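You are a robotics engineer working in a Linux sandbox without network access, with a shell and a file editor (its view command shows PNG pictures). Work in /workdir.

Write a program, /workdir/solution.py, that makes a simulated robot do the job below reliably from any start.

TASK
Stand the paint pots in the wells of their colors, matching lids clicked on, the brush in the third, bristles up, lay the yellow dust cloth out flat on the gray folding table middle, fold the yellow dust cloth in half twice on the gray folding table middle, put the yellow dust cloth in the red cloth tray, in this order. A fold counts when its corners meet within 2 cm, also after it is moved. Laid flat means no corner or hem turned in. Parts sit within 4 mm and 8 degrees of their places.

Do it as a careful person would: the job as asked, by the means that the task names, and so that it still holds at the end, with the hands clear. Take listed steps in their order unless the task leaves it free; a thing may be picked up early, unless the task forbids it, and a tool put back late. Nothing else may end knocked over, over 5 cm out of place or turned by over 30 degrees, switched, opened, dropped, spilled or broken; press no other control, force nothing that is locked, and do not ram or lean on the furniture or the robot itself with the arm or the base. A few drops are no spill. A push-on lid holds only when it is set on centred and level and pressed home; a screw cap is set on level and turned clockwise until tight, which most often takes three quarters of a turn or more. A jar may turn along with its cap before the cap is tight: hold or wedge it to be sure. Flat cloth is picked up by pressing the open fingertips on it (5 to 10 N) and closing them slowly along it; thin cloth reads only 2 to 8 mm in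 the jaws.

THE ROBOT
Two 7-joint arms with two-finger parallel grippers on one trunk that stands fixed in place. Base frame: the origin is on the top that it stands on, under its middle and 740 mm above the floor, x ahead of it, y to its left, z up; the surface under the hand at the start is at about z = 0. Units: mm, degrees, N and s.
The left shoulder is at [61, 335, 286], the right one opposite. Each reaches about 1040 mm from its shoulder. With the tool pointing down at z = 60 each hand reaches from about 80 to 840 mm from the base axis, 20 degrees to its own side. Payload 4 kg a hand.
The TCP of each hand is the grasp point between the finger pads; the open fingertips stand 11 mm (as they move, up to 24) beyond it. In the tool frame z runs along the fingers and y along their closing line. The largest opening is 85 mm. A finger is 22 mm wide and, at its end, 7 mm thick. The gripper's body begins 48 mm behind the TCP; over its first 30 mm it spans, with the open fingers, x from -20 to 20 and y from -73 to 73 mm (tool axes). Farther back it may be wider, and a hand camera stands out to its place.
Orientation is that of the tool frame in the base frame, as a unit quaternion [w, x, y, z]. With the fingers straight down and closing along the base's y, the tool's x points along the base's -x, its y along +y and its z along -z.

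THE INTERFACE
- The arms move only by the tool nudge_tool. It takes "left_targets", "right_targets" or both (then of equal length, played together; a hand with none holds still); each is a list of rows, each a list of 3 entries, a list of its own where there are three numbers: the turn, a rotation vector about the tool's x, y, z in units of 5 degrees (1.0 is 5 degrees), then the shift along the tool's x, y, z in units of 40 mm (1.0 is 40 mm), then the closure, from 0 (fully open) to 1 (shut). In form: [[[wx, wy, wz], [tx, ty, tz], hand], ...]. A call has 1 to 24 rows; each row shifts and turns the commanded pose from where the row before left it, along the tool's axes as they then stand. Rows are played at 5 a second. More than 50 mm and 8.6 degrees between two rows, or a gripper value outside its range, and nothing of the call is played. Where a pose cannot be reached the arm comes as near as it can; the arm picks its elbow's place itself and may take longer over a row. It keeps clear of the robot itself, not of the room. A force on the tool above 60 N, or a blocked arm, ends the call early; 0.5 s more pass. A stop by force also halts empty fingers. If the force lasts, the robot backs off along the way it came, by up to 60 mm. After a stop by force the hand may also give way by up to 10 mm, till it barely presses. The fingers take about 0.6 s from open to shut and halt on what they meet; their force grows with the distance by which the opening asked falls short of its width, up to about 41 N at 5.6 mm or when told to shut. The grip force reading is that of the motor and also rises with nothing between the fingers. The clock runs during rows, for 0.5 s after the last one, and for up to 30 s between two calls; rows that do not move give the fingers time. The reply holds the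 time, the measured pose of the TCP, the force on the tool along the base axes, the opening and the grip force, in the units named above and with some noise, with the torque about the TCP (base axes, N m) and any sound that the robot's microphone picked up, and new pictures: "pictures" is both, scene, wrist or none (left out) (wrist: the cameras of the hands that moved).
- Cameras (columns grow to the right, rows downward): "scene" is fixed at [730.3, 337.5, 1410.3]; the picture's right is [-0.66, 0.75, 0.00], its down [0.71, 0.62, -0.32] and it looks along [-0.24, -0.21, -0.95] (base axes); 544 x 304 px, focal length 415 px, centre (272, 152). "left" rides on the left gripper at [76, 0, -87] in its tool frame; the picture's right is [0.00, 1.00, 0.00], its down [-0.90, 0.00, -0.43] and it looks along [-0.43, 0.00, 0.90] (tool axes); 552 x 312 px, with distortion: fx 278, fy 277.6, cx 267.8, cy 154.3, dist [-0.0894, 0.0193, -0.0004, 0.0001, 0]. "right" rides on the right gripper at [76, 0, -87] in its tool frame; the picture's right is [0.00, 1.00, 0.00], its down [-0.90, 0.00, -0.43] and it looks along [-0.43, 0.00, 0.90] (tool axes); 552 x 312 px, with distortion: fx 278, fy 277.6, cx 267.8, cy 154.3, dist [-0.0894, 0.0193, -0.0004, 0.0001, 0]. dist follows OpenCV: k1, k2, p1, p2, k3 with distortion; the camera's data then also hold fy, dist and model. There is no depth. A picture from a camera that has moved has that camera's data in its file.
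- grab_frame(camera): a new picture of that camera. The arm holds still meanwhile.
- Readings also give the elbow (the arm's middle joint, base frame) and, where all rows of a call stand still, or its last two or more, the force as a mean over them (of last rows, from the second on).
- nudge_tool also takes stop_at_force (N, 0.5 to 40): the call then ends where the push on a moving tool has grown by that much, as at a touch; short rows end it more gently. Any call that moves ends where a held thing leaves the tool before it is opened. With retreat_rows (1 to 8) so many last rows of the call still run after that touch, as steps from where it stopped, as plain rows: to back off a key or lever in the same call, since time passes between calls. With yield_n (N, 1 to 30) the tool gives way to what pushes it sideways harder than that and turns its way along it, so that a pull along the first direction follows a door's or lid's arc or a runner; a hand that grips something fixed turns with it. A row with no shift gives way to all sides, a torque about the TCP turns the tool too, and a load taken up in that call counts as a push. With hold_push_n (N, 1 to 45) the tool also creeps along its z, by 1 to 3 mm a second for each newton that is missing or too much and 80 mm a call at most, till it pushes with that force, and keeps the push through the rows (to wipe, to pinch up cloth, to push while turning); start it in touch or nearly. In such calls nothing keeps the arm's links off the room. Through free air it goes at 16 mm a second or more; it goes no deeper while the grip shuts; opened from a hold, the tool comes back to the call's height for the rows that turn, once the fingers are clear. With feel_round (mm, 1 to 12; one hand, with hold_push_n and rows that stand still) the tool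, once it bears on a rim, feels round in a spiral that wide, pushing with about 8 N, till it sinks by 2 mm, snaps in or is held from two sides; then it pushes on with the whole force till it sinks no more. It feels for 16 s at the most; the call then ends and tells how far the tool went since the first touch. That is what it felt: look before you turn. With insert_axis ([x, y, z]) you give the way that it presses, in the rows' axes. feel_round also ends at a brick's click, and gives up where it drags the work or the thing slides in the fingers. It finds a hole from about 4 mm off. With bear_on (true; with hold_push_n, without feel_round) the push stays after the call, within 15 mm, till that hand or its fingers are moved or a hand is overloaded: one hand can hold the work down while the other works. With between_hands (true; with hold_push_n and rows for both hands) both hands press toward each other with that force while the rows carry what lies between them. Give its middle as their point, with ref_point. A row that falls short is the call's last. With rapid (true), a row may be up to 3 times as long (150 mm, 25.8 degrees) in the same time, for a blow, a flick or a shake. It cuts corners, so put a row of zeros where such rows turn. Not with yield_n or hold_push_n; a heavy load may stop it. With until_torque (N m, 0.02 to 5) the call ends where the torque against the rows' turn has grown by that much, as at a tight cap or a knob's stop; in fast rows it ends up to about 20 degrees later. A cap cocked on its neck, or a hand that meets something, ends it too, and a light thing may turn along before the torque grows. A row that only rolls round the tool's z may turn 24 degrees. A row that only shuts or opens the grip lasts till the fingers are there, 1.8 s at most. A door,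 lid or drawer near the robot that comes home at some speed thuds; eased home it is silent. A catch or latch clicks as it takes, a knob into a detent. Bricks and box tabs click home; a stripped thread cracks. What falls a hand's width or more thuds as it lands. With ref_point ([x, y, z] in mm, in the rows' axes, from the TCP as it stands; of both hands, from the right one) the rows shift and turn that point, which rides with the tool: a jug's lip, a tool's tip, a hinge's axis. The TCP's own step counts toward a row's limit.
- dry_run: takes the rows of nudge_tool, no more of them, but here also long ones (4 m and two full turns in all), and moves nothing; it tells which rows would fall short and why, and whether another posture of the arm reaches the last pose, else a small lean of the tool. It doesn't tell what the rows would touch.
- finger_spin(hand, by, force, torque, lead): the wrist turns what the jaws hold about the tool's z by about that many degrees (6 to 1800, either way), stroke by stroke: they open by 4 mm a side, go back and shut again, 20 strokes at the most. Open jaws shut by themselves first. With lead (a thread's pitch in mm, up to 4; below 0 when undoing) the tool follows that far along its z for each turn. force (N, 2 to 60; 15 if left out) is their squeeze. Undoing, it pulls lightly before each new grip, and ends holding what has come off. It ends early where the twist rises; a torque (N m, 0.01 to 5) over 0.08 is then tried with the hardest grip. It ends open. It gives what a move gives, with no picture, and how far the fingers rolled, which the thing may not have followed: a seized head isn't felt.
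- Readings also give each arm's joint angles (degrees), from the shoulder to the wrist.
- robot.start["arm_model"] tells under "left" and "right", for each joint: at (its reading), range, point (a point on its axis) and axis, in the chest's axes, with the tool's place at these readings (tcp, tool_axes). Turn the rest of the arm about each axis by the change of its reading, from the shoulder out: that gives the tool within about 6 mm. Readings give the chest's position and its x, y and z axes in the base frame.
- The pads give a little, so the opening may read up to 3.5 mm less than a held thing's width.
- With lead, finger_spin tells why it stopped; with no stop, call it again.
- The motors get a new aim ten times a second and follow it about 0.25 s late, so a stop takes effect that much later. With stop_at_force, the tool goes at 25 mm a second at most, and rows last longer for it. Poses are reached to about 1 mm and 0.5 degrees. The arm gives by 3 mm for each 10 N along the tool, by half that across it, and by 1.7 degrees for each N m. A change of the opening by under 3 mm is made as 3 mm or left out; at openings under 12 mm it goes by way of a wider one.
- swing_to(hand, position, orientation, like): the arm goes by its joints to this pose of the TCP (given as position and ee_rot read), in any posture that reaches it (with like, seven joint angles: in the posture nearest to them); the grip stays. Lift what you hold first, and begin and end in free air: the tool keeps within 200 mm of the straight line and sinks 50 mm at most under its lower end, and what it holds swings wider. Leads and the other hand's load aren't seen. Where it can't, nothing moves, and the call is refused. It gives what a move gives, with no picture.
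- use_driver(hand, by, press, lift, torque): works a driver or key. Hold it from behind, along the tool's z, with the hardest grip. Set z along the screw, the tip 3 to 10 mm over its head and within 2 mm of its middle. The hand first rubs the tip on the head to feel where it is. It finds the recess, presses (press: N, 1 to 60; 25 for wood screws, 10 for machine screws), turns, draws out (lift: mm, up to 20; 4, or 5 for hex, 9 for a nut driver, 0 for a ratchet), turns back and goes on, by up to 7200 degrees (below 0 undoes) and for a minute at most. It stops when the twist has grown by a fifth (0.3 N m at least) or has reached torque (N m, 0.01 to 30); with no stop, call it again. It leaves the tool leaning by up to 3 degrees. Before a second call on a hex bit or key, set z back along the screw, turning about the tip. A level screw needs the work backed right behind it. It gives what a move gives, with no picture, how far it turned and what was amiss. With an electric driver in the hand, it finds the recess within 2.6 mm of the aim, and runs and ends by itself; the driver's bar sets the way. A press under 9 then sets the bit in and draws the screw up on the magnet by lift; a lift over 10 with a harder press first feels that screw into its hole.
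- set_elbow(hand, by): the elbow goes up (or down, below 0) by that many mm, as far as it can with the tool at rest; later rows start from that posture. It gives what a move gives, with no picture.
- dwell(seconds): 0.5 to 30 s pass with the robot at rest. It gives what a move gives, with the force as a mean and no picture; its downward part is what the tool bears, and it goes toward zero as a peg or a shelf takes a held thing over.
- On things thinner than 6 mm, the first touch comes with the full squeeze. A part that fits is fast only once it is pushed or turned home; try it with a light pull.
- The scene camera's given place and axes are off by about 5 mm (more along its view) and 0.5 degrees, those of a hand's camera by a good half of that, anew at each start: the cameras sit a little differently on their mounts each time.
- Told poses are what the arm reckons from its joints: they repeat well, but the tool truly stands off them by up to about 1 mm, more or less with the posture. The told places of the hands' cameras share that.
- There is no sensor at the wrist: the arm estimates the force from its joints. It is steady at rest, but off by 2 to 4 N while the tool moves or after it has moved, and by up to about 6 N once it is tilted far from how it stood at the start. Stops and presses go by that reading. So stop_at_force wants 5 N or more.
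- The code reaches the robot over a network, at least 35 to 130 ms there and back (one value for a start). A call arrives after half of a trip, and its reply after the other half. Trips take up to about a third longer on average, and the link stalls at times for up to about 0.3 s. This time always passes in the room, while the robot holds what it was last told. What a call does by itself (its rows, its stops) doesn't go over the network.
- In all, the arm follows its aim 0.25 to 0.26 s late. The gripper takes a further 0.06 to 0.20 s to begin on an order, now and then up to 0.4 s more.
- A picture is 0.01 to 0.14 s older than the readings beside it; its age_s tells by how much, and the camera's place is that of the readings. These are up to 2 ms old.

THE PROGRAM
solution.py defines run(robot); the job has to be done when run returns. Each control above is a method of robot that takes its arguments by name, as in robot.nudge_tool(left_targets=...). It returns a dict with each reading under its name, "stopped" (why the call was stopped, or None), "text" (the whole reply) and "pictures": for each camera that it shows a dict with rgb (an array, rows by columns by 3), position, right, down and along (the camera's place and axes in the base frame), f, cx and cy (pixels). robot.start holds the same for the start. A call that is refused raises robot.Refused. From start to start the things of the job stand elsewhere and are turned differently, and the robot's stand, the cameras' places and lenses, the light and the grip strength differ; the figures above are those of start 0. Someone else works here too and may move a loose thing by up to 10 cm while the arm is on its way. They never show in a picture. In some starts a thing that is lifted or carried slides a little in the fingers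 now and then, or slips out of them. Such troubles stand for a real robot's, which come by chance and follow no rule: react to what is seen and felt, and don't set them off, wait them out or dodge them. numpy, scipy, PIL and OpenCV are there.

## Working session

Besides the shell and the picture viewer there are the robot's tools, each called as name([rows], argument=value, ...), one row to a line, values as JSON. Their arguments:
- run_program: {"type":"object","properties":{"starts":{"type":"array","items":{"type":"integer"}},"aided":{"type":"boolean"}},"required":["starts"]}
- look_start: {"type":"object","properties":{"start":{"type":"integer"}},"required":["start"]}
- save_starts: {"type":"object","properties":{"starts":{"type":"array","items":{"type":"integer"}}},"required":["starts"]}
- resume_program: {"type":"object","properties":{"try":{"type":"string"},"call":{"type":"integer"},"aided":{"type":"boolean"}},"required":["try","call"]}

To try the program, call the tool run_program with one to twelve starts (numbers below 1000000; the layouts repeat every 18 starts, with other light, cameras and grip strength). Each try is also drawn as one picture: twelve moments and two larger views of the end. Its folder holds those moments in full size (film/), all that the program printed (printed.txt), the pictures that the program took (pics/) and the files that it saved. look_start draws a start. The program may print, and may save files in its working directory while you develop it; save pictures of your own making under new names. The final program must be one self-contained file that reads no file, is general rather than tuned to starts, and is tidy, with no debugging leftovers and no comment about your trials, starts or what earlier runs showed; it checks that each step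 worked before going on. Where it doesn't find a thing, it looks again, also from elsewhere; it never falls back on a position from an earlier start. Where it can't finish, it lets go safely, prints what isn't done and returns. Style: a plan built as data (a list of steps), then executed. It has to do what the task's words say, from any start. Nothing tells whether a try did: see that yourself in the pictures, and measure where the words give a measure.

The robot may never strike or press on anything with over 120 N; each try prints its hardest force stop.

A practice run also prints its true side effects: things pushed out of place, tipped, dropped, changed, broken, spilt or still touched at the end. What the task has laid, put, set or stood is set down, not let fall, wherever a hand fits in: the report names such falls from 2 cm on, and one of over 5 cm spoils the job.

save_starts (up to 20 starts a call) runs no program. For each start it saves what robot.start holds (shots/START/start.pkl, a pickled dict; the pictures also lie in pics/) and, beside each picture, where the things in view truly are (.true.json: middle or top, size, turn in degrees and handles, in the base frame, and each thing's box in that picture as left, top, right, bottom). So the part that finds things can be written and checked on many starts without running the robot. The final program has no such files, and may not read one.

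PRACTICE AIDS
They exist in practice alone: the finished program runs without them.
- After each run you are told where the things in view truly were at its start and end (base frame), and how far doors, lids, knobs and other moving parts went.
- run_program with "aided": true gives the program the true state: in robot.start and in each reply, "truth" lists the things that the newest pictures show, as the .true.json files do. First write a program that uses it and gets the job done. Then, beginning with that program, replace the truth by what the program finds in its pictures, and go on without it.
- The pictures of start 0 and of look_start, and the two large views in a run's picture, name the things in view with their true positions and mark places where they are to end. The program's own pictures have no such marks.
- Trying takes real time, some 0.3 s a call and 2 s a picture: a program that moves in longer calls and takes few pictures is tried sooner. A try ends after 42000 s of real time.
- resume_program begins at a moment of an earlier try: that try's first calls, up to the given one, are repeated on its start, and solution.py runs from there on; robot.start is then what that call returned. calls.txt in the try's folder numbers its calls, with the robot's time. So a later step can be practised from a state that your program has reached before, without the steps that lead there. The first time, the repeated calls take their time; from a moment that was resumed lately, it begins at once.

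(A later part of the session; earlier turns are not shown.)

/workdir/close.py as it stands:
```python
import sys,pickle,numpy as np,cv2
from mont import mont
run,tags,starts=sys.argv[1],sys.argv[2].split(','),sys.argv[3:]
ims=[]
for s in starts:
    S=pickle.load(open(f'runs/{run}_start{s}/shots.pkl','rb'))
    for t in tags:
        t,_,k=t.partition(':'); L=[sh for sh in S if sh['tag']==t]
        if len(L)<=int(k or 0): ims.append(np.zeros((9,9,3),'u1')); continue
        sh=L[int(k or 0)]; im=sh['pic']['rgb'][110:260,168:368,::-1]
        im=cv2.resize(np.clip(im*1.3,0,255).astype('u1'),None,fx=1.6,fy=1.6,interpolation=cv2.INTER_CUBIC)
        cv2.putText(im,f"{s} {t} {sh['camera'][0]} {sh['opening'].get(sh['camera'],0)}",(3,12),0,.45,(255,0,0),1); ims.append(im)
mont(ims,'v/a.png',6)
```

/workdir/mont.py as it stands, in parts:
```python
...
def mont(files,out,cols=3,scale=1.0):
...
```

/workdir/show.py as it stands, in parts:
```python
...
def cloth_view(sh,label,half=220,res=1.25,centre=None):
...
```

View /workdir/v/a.png

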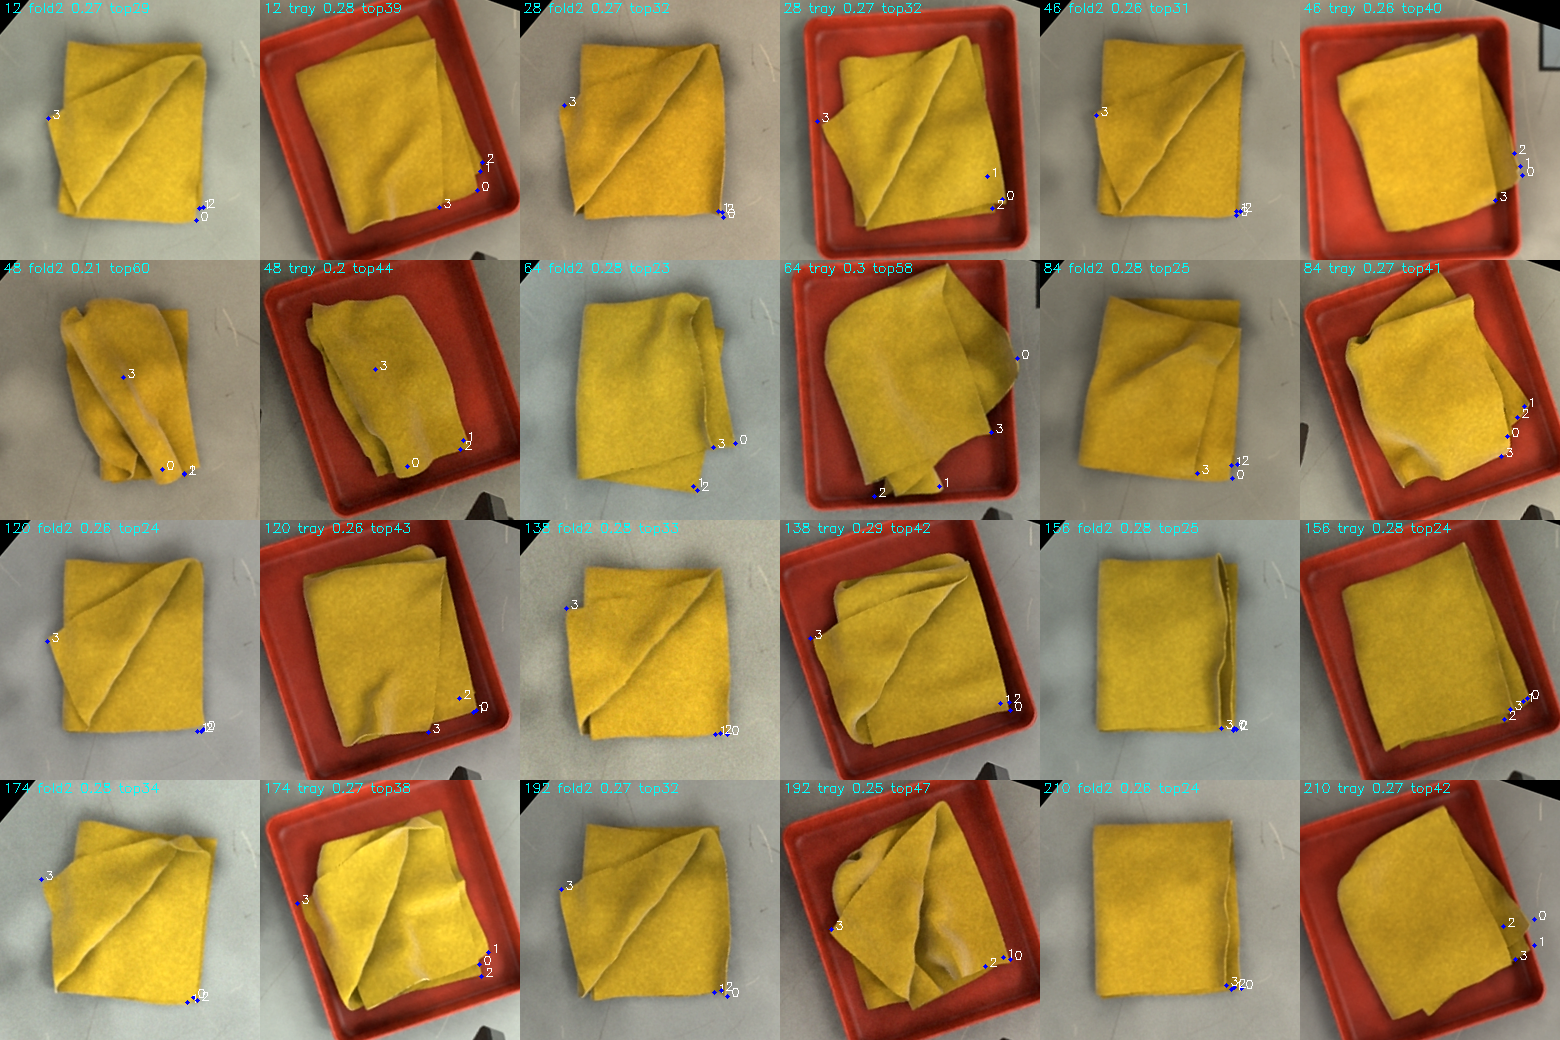

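```bash
cd /workdir
ls shots/0 shots/0/pics 2>/dev/null; cat mont.py; python3 - <<'E'
import pickle,numpy as np,cv2
from mont import mont
ims=[]
for n in range(0,18):
    s=pickle.load(open(f'shots/{n}/start.pkl','rb'))
    im=s['pictures']['scene']['rgb'][...,::-1].copy(); cv2.putText(im,str(n),(3,14),0,.6,(0,255,255),2); ims.append(cv2.resize(im,None,fx=.72,fy=.72,interpolation=cv2.INTER_AREA))
mont(ims,'v/a.png',4)
E
```

```text
shots/0:
pics
start.pkl

shots/0/pics:
000_left.json
000_left.png
000_left.true.json
000_right.json
000_right.png
000_right.true.json
000_scene.json
000_scene.png
000_scene.true.json
import sys,glob,numpy as np,cv2
def mont(files,out,cols=3,scale=1.0):
    ims=[]
    for f in files:
        im=cv2.imread(f) if isinstance(f,str) else f
        if isinstance(f,str): cv2.putText(im,f.split('/')[-1][:-4],(3,12),0,0.45,(255,255,0),1)
        ims.append(cv2.resize(im,None,fx=scale,fy=scale,interpolation=cv2.INTER_AREA if scale<1 else cv2.INTER_CUBIC))
    h=max(i.shape[0] for i in ims); w=max(i.shape[1] for i in ims)
    rows=(len(ims)+cols-1)//cols
    M=np.zeros((rows*h,cols*w,3),np.uint8)
    for k,i in enumerate(ims): M[k//cols*h:k//cols*h+i.shape[0],k%cols*w:k%cols*w+i.shape[1]]=i
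    cv2.imwrite(out,M)
if __name__=='__main__':
    mont(sys.argv[4:],sys.argv[1],int(sys.argv[2]),float(sys.argv[3]))
```

View /workdir/v/a.png

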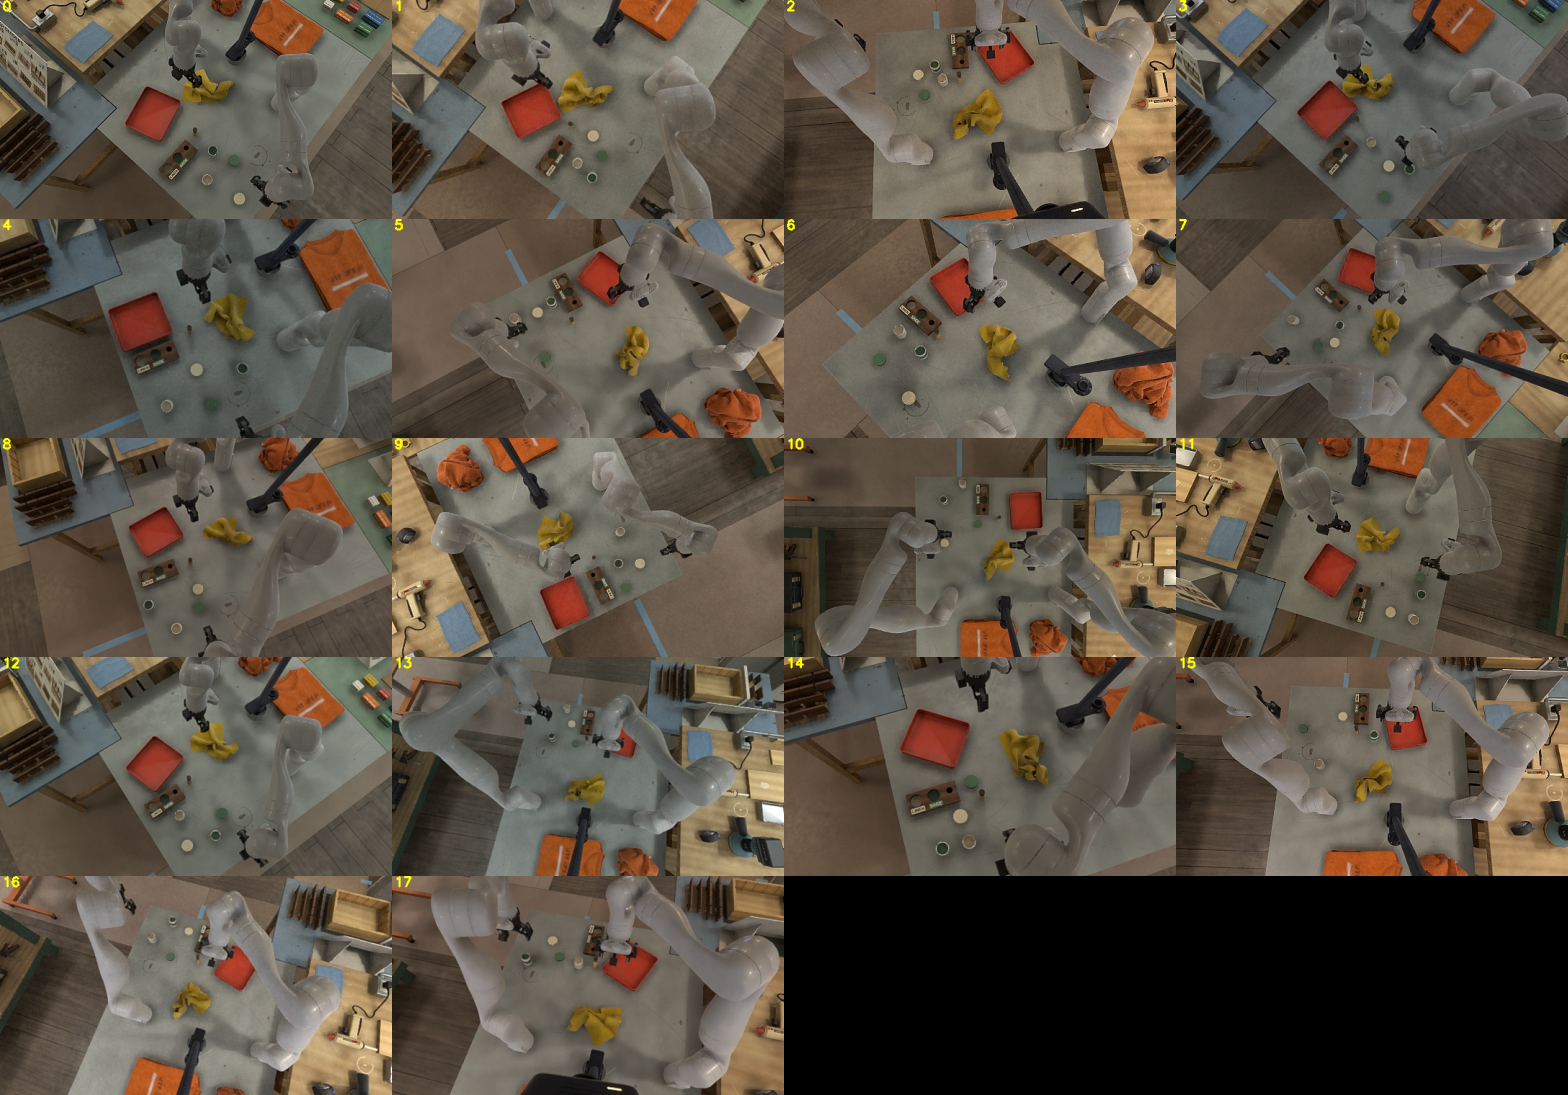

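```bash
cd /workdir && grep -E "VARIANT|RES (fold2|tray)|GRIP (fold2|tray)" runs/010_start*/log.txt | sed 's/runs.010_start//; s/.log.txt//' | cut -c1-110 | paste - - - - | cut -c1-330; python3 show.py 010 fold2,tray 130 1 6; cat fake.py t_fake.py
```

```text
102:VARIANT B C 1	102:GRIP fold2 [3.5, 2.3]	102:RES fold2 [[-5.0, 3.0], [3.0, 1.0], [4.0, -3.0], [-1.0, -2.0]]	102:GRIP tray [3.2]
102:RES tray [[-3.0, 11.0], [-2.0, 25.0], [-6.0, 21.0], [11.0, -56.0]]	12:VARIANT A A 0	12:GRIP fold2 [2.7, 2.4]	12:RES fold2 [[-7.0, 9.0], [12.0, -10.0], [5.0, -10.0], [-9.0, 12.0]]
12:GRIP tray [4.3]	12:RES tray [[-64.0, 32.0], [38.0, -34.0], [78.0, -26.0], [-52.0, 28.0]]	120:VARIANT C D 1	120:GRIP fold2 [2.4, 2.4]
120:RES fold2 [[4.0, 5.0], [2.0, -5.0], [-6.0, -3.0], [0.0, 4.0]]	120:GRIP tray [4.4, 6.4]	120:RES tray [[3.0, -23.0], [4.0, 66.0], [-6.0, -19.0], [-1.0, -24.0]]	138:VARIANT D A 1
138:GRIP fold2 [4.0, 2.8]	138:RES fold2 [[-8.0, 10.0], [4.0, -8.0], [6.0, -8.0], [-2.0, 6.0]]	138:GRIP tray [4.0]	138:RES tray [[-9.0, 30.0], [2.0, 18.0], [1.0, 22.0], [6.0, -70.0]]
156:VARIANT A C 2	156:GRIP fold2 [4.9, 5.6]	156:RES fold2 [[10.0, 6.0], [-3.0, -4.0], [-6.0, 1.0], [-1.0, -2.0]]	156:GRIP tray [4.5]
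156:RES tray [[-96.0, -11.0], [33.0, 8.0], [31.0, 10.0], [33.0, -7.0]]	174:VARIANT B D 2	174:GRIP fold2 [5.3, 3.7]	174:RES fold2 [[-4.0, -1.0], [3.0, -9.0], [0.0, 2.0], [1.0, 8.0]]
174:GRIP tray [4.3]	174:RES tray [[-12.0, 1.0], [15.0, -18.0], [-3.0, 7.0], [-1.0, 9.0]]	192:VARIANT C A 2	192:GRIP fold2 [4.8, 2.4]
192:RES fold2 [[1.0, 62.0], [-1.0, 59.0], [-55.0, -62.0], [54.0, -58.0]]	192:GRIP tray [2.0]	192:RES tray [[-52.0, 53.0], [169.0, 45.0], [-112.0, -22.0], [-6.0, -76.0]]	210:VARIANT D B 2
210:GRIP fold2 [5.5, 4.0]	210:RES fold2 [[-6.0, -2.0], [2.0, -10.0], [-1.0, 2.0], [4.0, 10.0]]	210:GRIP tray [4.3]	210:RES tray [[-8.0, -5.0], [10.0, -17.0], [-4.0, 7.0], [2.0, 14.0]]
30:VARIANT B B 0	30:GRIP fold2 [4.1, 3.2]	30:RES fold2 [[-5.0, 7.0], [1.0, -4.0], [7.0, -7.0], [-2.0, 4.0]]	30:GRIP tray [3.5]
30:RES tray [[1.0, 11.0], [-6.0, 22.0], [-6.0, 11.0], [12.0, -45.0]]	48:VARIANT C C 0	48:GRIP fold2 [2.8, 2.4]	48:RES fold2 [[6.0, 9.0], [8.0, -17.0], [-4.0, -11.0], [-10.0, 19.0]]
48:GRIP tray [3.6]	48:RES tray [[-3.0, -19.0], [-6.0, 78.0], [19.0, -37.0], [-9.0, -23.0]]	66:VARIANT D D 0	66:GRIP fold2 [3.2, 2.9]
66:RES fold2 [[-9.0, 12.0], [4.0, -6.0], [9.0, -12.0], [-4.0, 8.0]]	66:GRIP tray [3.2]	66:RES tray [[-21.0, 13.0], [-18.0, 17.0], [-19.0, 10.0], [58.0, -40.0]]	84:VARIANT A B 1
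84:GRIP fold2 [1.5, 2.4]	84:RES fold2 [[-7.0, 2.0], [9.0, -11.0], [4.0, -13.0], [-5.0, 21.0]]	84:GRIP tray [4.1]	84:RES tray [[-16.0, 28.0], [2.0, -58.0], [6.0, -6.0], [6.0, 37.0]]
"""A kinematic stand-in for the robot, to check plans offline."""
import pickle,numpy as np
from scipy.spatial.transform import Rotation
class Fake:
    class Refused(Exception): pass
    def __init__(s,n,M,truth=None):
        import glob,json
        s.start=pickle.load(open(f'/workdir/shots/{n%18}/start.pkl','rb')); s.M=M
        T={}
        for f in glob.glob(f'/workdir/shots/{n%18}/**/*.true.json',recursive=True):
            d=json.load(open(f)); d=d if isinstance(d,list) else d.get('things',d)
            for t in d: T[t['name']]=t
        s.T=T; s.start['truth']=list(T.values()); s.r=dict(s.start); s.r['text']=''; s.r['stopped']=None; s.r['clock']=0.
        s.h={k:M['Hand'](k,s.start) for k in('left','right')}
        s.st={k:[h.pose[:3].copy(),M['axes_of'](h.pose),h.joints.copy(),85.] for k,h in s.h.items()}
    def out(s):
        for k,(p,R,q,w) in s.st.items():
            t,A,_,_=s.h[k].model.forward(q[None]); x,y,z,ww=Rotation.from_matrix(A[0]).as_quat()
            s.r.update({k+'_position':t[0],k+'_ee_rot':[ww,x,y,z],k+'_joint angles':np.degrees(q),k+'_gripper_width':max(w,3.)})
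        return dict(s.r)
    def nudge_tool(s,left_targets=None,right_targets=None,**o):
        for k,rows in(('left',left_targets),('right',right_targets)):
            if rows is None: continue
            assert 1<=len(rows)<=24
            p,R,q,w=s.st[k]
            for a,t,c in rows:
                assert np.linalg.norm(a)*5<=8.6 and np.linalg.norm(t)*40<=50,(a,t)
                p=p+R@np.array(t)*40; R=R@Rotation.from_rotvec(np.array(a)*5,degrees=True).as_matrix(); w=85*(1-c)
                q=s.h[k].model.follow(q[None],s.M['pose_of'](p,R,0,w)[None],12)[0][0]
            s.st[k]=[p,R,q,w]
        s.r['clock']+=len(left_targets or right_targets)*.2+.6
        return s.out()
    def _up(s,k):
        p,R,q,w=s.st[k]; s.h[k].read(s.out()); s.st[k][2]=s.h[k].model.upright(s.h[k].pose[None])[0]
    def set_elbow(s,hand,by): s._up(hand); s.r['clock']+=2; return s.out()
    def swing_to(s,hand,position,orientation,like):
        w,x,y,z=orientation; s.st[hand][:3]=np.array(position),Rotation.from_quat([x,y,z,w]).as_matrix(),np.radians(like); s.r['clock']+=6; return s.out()
    def grab_frame(s,camera): return dict(pictures=s.start['pictures'],truth=list(s.T.values()),text='')
import sys,os,numpy as np,time
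os.environ['OMP_NUM_THREADS']='1'
from fake import Fake
src=open('solution.py').read(); os.makedirs('/tmp/fk',exist_ok=True); os.chdir('/tmp/fk')
for n in map(int,sys.argv[1:]):
    M={}; exec(src,M); M['START']=n; open('log.txt','w').close()
    r=Fake(n,M); H=M['ClothHandler']; plan=H.plan; last={}
    _log=M['log']
    def log(*a):
        _log(*a)
        if a[0]=='PLAN':
            Q=np.array(a[5]); c=r.T['yellow dust cloth']
            if M['longside'](Q)==0: Q=np.roll(Q,1,0)
            c['corners']=c['own_corners']=np.c_[Q,np.ones(4)].tolist()
            P=np.array(a[5])
            if a[1]=='drape1': c['own_corners']=np.c_[P[[3,2,1,0]],np.ones(4)].tolist()
            if a[1]=='fold1': c['own_corners']=np.c_[P[[3,2,2,3]],np.ones(4)].tolist()
            if a[1]=='fold2': c['own_corners']=np.c_[P[[3,3,3,3]],np.ones(4)].tolist()
    M['log']=log; M['print']=lambda *a,**k:print(*a,**k) if k else None
    M['run'](r)
    L=open('log.txt').read().split('\n'); print('==',n,round(r.r['clock']),'s swings',sum('SWING' in l for l in L))
    for l in L:
        if 'PLAN' in l: print(l[:260].replace('.0,',',').replace('.0]',']'))
```

View /workdir/v/a.png

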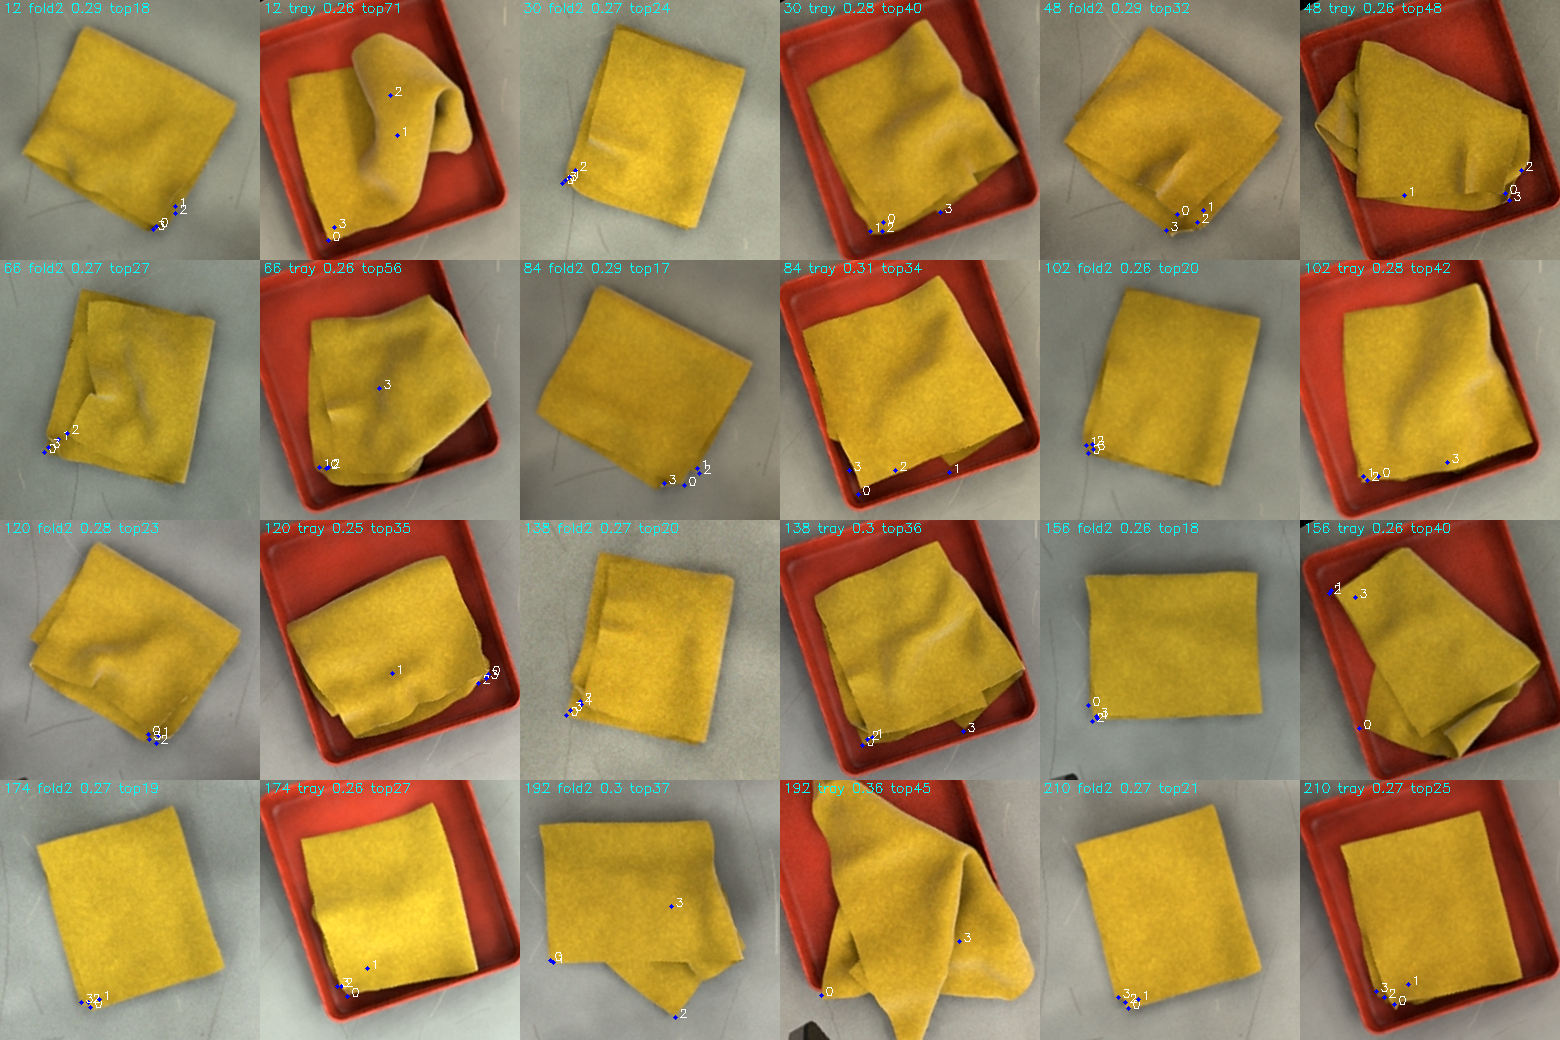

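```bash
cd /workdir && python3 close.py 012 fold2a:0,fold2c:0,fold2c:1,fold2h:0,fold2o:0,fold2o:1 156 210 48 64 12; grep -E "CLOTH fold|PLAN fold2" runs/012_start{156,210}/log.txt | cut -c1-330 | sed 's/runs.012_start//; s/.log.txt//'
```

```text
156:CLOTH fold1 [[205, 167, 6], [208, -107, 4], [210, -110, 3], [209, 164, 4]] open 0.51 top 14.0
156:PLAN fold2 2.6 cpu 0 [[208.0, 28.0], [374.0, 30.0], [375.0, -107.0], [209.0, -108.0]] e [ 0. -1.] {'right': [226.0, -74.0, 42.0, 180.0, -9.0, 23.0, 0.0], 'left': [367.0, -73.0, 41.0, 0.0, -16.0, 23.0, 0.0]}
156:CLOTH fold2a [[206, 168, 3], [208, -107, 4], [210, -110, 3], [209, 165, 1]] open 0.51 top 13.0
156:CLOTH fold2a [[206, 168, 3], [208, -107, 4], [210, -110, 3], [209, 165, 1]] open 0.51 top 13.0
156:CLOTH fold2b [[206, 131, 3], [207, -102, 4], [208, -106, 3], [211, 130, 1]] open 0.44 top 21.0
156:CLOTH fold2b [[206, 131, 3], [207, -102, 4], [208, -106, 3], [211, 130, 1]] open 0.44 top 21.0
156:CLOTH fold2c [[206, 129, 25], [207, -103, 4], [208, -107, 3], [211, 128, 20]] open 0.44 top 42.0
156:CLOTH fold2c [[206, 129, 25], [207, -103, 4], [208, -107, 3], [211, 128, 20]] open 0.44 top 42.0
156:CLOTH fold2h [[208, -64, 25], [207, -104, 4], [208, -107, 4], [210, -60, 18]] open 0.27 top 39.0
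156:CLOTH fold2h [[208, -64, 25], [207, -104, 4], [208, -107, 4], [210, -60, 18]] open 0.27 top 39.0
156:CLOTH fold2o [[219, -77, 39], [207, -104, 5], [208, -107, 4], [219, -71, 35]] open 0.28 top 39.0
156:CLOTH fold2o [[219, -77, 39], [207, -104, 5], [208, -107, 4], [219, -71, 35]] open 0.28 top 39.0
156:CLOTH fold2 [[212, -103, 18], [207, -104, 2], [208, -107, 1], [213, -90, 23]] open 0.28 top 25.0
210:CLOTH fold1 [[206, 169, 4], [209, -106, 4], [211, -108, 3], [214, 166, 2]] open 0.5 top 16.0
210:PLAN fold2 1.2 cpu 0 [[210.0, 30.0], [372.0, 30.0], [372.0, -107.0], [210.0, -107.0]] e [ 0. -1.] {'right': [223.0, -65.0, 44.0, 180.0, 2.0, 4.0, 0.0], 'left': [361.0, -67.0, 43.0, -0.0, -7.0, 10.0, 0.0]}
210:CLOTH fold2a [[207, 170, 3], [209, -106, 4], [211, -108, 3], [215, 167, 1]] open 0.5 top 15.0
210:CLOTH fold2a [[207, 170, 3], [209, -106, 4], [211, -108, 3], [215, 167, 1]] open 0.5 top 15.0
210:CLOTH fold2b [[207, 133, 3], [207, -102, 5], [208, -104, 4], [215, 132, 1]] open 0.44 top 21.0
210:CLOTH fold2b [[207, 133, 3], [207, -102, 5], [208, -104, 4], [215, 132, 1]] open 0.44 top 21.0
210:CLOTH fold2c [[207, 130, 23], [207, -102, 5], [208, -104, 4], [215, 127, 21]] open 0.43 top 42.0
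210:CLOTH fold2c [[207, 130, 23], [207, -102, 5], [208, -104, 4], [215, 127, 21]] open 0.43 top 42.0
210:CLOTH fold2h [[207, -60, 21], [207, -104, 5], [209, -106, 4], [215, -62, 18]] open 0.24 top 38.0
210:CLOTH fold2h [[207, -60, 21], [207, -104, 5], [209, -106, 4], [215, -62, 18]] open 0.24 top 38.0
210:CLOTH fold2o [[216, -57, 28], [207, -104, 5], [209, -107, 4], [220, -58, 26]] open 0.25 top 30.0
210:CLOTH fold2o [[216, -57, 28], [207, -104, 5], [209, -107, 4], [220, -58, 26]] open 0.25 top 30.0
210:CLOTH fold2 [[210, -112, 15], [207, -104, 3], [209, -107, 2], [214, -97, 19]] open 0.26 top 24.0
```

View /workdir/v/a.png

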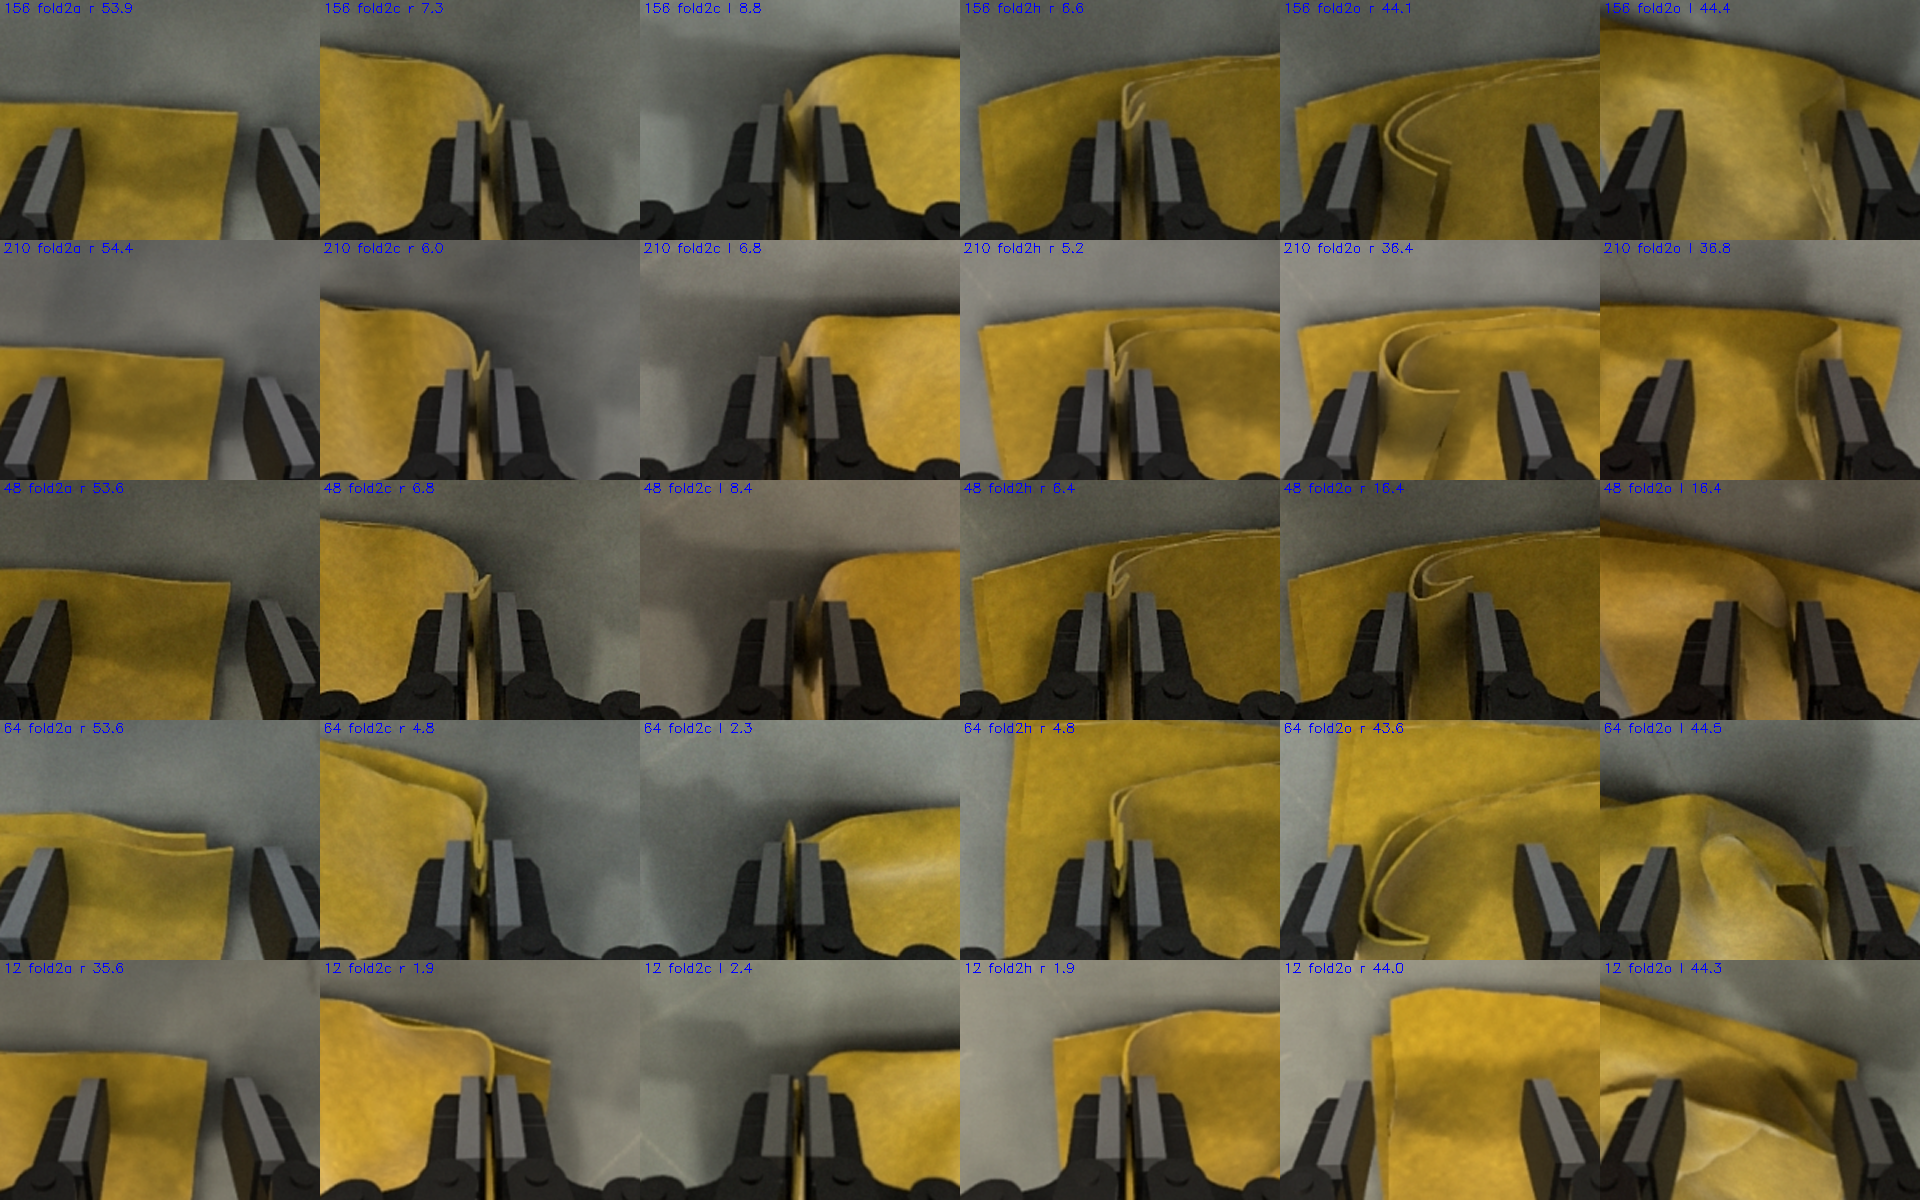

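```bash
cd /workdir && for r in 010 011; do for d in runs/${r}_start*; do echo $r ${d##*start} $(grep -E "VARIANT" $d/log.txt) $(grep -E "CLOTH (flat1|fold2|tray) " $d/log.txt | python3 -c "
import sys,re,ast,numpy as np
for l in sys.stdin:
    t=l.split()[1]; C=np.array(ast.literal_eval(l[l.index('[['):l.index(']]')+2])); print('|',t,'z',C[:,2].tolist(),'' if t=='flat1' else round(max(np.linalg.norm(p-q) for p in C for q in C)),end=' ')"); done; done; grep CLOTH runs/012_start156/log.txt | tail -8 | cut -c1-150
```

```text
010 102 VARIANT B C 1 | flat1 z [1, 1, 1, 1] | fold2 z [3, 16, 10, 1] 16 | tray z [8, 14, 15, 16] 82
010 12 VARIANT A A 0 | flat1 z [1, 1, 1, 3] | fold2 z [12, 1, 3, 15] 33 | tray z [20, 8, 5, 16] 154
010 120 VARIANT C D 1 | flat1 z [1, 1, 1, 2] | fold2 z [16, 1, 3, 16] 18 | tray z [35, 5, 5, 21] 94
010 138 VARIANT D A 1 | flat1 z [1, 1, 1, 2] | fold2 z [2, 17, 18, 1] 28 | tray z [5, 23, 27, 8] 101
010 156 VARIANT A C 2 | flat1 z [1, 1, 1, 2] | fold2 z [1, 8, 6, 1] 18 | tray z [7, 32, 31, 5] 133
010 174 VARIANT B D 2 | flat1 z [1, 1, 1, 1] | fold2 z [9, 1, 2, 7] 18 | tray z [10, 5, 5, 15] 33
010 192 VARIANT C A 2 | flat1 z [1, 1, 1, 2] | fold2 z [1, 2, 6, 2] 136 | tray z [34, 5, 12, 8] 289
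010 210 VARIANT D B 2 | flat1 z [1, 1, 1, 1] | fold2 z [9, 1, 2, 5] 20 | tray z [14, 5, 5, 5] 32
010 30 VARIANT B B 0 | flat1 z [1, 1, 1, 1] | fold2 z [3, 17, 7, 1] 19 | tray z [5, 14, 13, 8] 70
010 48 VARIANT C C 0 | flat1 z [1, 1, 1, 3] | fold2 z [20, 1, 3, 15] 43 | tray z [25, 5, 7, 25] 118
010 66 VARIANT D D 0 | flat1 z [1, 1, 1, 1] | fold2 z [3, 19, 8, 1] 30 | tray z [5, 19, 11, 6] 96
010 84 VARIANT A B 1 | flat1 z [1, 1, 1, 1] | fold2 z [11, 1, 2, 15] 38 | tray z [21, 5, 17, 19] 96
011 12 VARIANT 1 22 25 0 56 | flat1 z [1, 1, 1, 2] | fold2 z [1, 9, 8, 1] 18 | tray z [5, 21, 39, 1] 115
011 120 VARIANT 1 27 40 0 56 | flat1 z [1, 1, 1, 2] | fold2 z [1, 10, 9, 1] 19 | tray z [56, 5, 10, 48] 120
011 138 VARIANT 1 42 40 0 50 | flat1 z [1, 1, 1, 1] | fold2 z [1, 6, 1, 1] 80 | tray z [5, 6, 5, 27] 87
011 156 VARIANT 1 27 32 22 62 | flat1 z [1, 1, 1, 2] | fold2 z [1, 3, 18, 5] 124 | tray z [5, 32, 44, 23] 132
011 174 VARIANT 1 36 32 22 56 | flat1 z [1, 1, 1, 1] | fold2 z [1, 8, 8, 1] 21 | tray z [5, 12, 14, 5] 36
011 192 VARIANT 1 17 32 0 50 | flat1 z [1, 1, 1, 2] | fold2 z [1, 5, 3, 2] 26 | tray z [25, 17, 28, 46] 152
011 210 VARIANT 2 27 32 0 62 | flat1 z [1, 1, 1, 2] | fold2 z [1, 3, 11, 1] 97 | tray z [11, 11, 10, 4] 145
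011 28 VARIANT 1 32 25 0 50 | flat1 z [1, 1, 1, 1] | fold2 z [1, 1, 3, 12] 145 | tray z [14, 5, 32, 3] 235
011 46 VARIANT 1 32 40 0 56 | flat1 z [1, 1, 1, 2] | fold2 z [1, 1, 1, 12] 86 | tray z [5, 5, 5, 5] 110
011 48 VARIANT 1 22 40 0 62 | flat1 z [1, 1, 1, 2] | fold2 z [1, 1, 11, 1] 100 | tray z [5, 15, 6, 11] 146
011 64 VARIANT 1 42 25 0 62 | flat1 z [1, 1, 1, 1] | fold2 z [13, 1, 1, 13] 46 | tray z [15, 5, 5, 17] 44
011 84 VARIANT 1 27 25 0 50 | flat1 z [1, 1, 1, 1] | fold2 z [2, 1, 4, 1] 95 | tray z [5, 21, 5, 15] 120
CLOTH traya [[212, -103, 18], [207, -104, 2], [208, -107, 1], [213, -90, 23]] open 0.28 top 25.0
CLOTH trayb [[206, -103, 17], [196, -101, 3], [197, -104, 2], [205, -84, 22]] open 0.23 top 30.0
CLOTH trayb [[206, -103, 17], [196, -101, 3], [197, -104, 2], [205, -84, 22]] open 0.23 top 30.0
CLOTH trayc [[210, -102, 16], [195, -100, 3], [196, -103, 2], [207, -80, 23]] open 0.23 top 50.0
CLOTH trayc [[210, -102, 16], [195, -100, 3], [196, -103, 2], [207, -80, 23]] open 0.23 top 50.0
CLOTH trayh [[535, -149, 15], [530, -149, 5], [513, -130, 6], [526, -130, 24]] open 0.22 top 47.0
CLOTH trayh [[534, -149, 15], [530, -149, 5], [513, -130, 6], [525, -129, 24]] open 0.22 top 47.0
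CLOTH tray [[536, -150, 15], [532, -150, 5], [514, -131, 6], [526, -131, 24]] open 0.28 top 24.0
```

```bash
cd /workdir && python3 - <<'E'
import pickle,numpy as np,cv2
from mont import mont
from show import *
ims=[]
for s in (156,210):
    for sh in pickle.load(open(f'runs/012_start{s}/shots.pkl','rb')):
        if sh['tag'] in('fold2','tray'): ims.append(cloth_view(sh,f"{s} {sh['tag']}",100,.45))
for s in (156,210):
    for sh in pickle.load(open(f'runs/012_start{s}/shots.pkl','rb')):
        if sh['tag'] in('fold2o',) : ims.append(cv2.resize(np.clip(sh['pic']['rgb'][60:282,150:372,::-1]*1.3,0,255).astype('u1'),None,fx=2,fy=2,interpolation=cv2.INTER_CUBIC))
mont(ims,'v/a.png',4)
E
```

```text
(no output)
```

View /workdir/v/a.png

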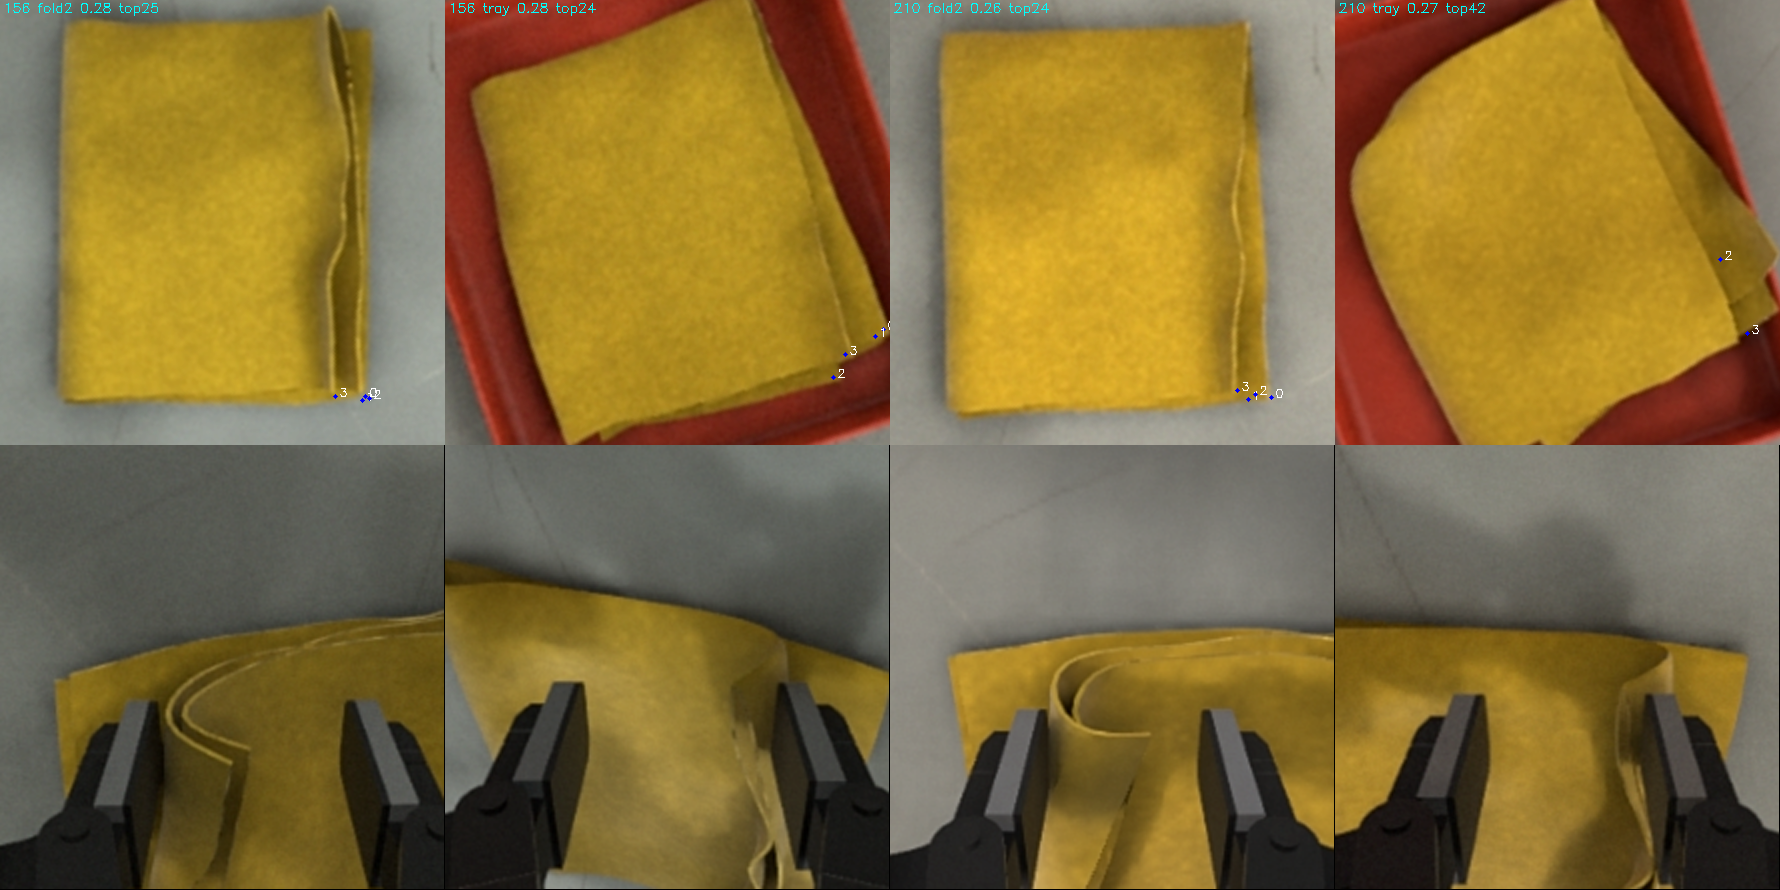

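```bash
cd /workdir && for d in runs/012_start*; do echo ${d##*start} $(grep -E "CLOTH (flat1|fold1|fold2) " $d/log.txt | python3 -c "
import sys,re,ast,numpy as np
for l in sys.stdin:
    t=l.split()[1]; C=np.array(ast.literal_eval(l[l.index('[['):l.index(']]')+2])); print('|',t,'z',C[:,2].tolist(),'top',l.split()[-1],end=' ')"); done; python3 - <<'E'
import pickle,numpy as np,cv2
from mont import mont
from show import *
ims=[]
for s in (12,174,210):
    for sh in pickle.load(open(f'runs/011_start{s}/shots.pkl','rb')):
        if sh['tag'] in('flat1','fold1','fold2'): ims.append(cloth_view(sh,f"{s} {sh['tag']}",200,1))
mont(ims[:8],'v/a.png',4)
E
```

```text
12 | flat1 z [1, 1, 1, 2] top 14.0 | fold1 z [5, 5, 4, 3] top 14.0 | fold2 z [3, 3, 2, 10] top 29.0
120 | flat1 z [1, 1, 1, 1] top 14.0 | fold1 z [5, 5, 4, 3] top 13.0 | fold2 z [3, 3, 1, 9] top 24.0
138 | flat1 z [1, 1, 1, 2] top 13.0 | fold1 z [5, 5, 4, 3] top 13.0 | fold2 z [16, 3, 2, 13] top 33.0
156 | flat1 z [1, 1, 1, 5] top 16.0 | fold1 z [6, 4, 3, 4] top 14.0 | fold2 z [18, 2, 1, 23] top 25.0
174 | flat1 z [1, 1, 1, 1] top 13.0 | fold1 z [4, 5, 4, 6] top 14.0 | fold2 z [5, 3, 2, 1] top 34.0
192 | flat1 z [1, 1, 1, 2] top 14.0 | fold1 z [6, 4, 3, 3] top 13.0 | fold2 z [21, 3, 2, 13] top 32.0
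210 | flat1 z [1, 1, 1, 3] top 14.0 | fold1 z [4, 4, 3, 2] top 16.0 | fold2 z [15, 3, 2, 19] top 24.0
28 | flat1 z [1, 1, 1, 3] top 14.0 | fold1 z [6, 4, 3, 3] top 14.0 | fold2 z [19, 3, 1, 1] top 32.0
46 | flat1 z [1, 1, 1, 1] top 13.0 | fold1 z [6, 5, 4, 4] top 13.0 | fold2 z [5, 3, 1, 31] top 31.0
48 | flat1 z [1, 1, 1, 2] top 14.0 | fold1 z [6, 6, 6, 4] top 12.0 | fold2 z [6, 3, 1, 22] top 60.0
64 | flat1 z [1, 1, 1, 3] top 14.0 | fold1 z [4, 5, 3, 7] top 11.0 | fold2 z [12, 5, 4, 21] top 23.0
84 | flat1 z [1, 1, 1, 2] top 14.0 | fold1 z [4, 5, 4, 2] top 15.0 | fold2 z [2, 3, 2, 7] top 25.0
```

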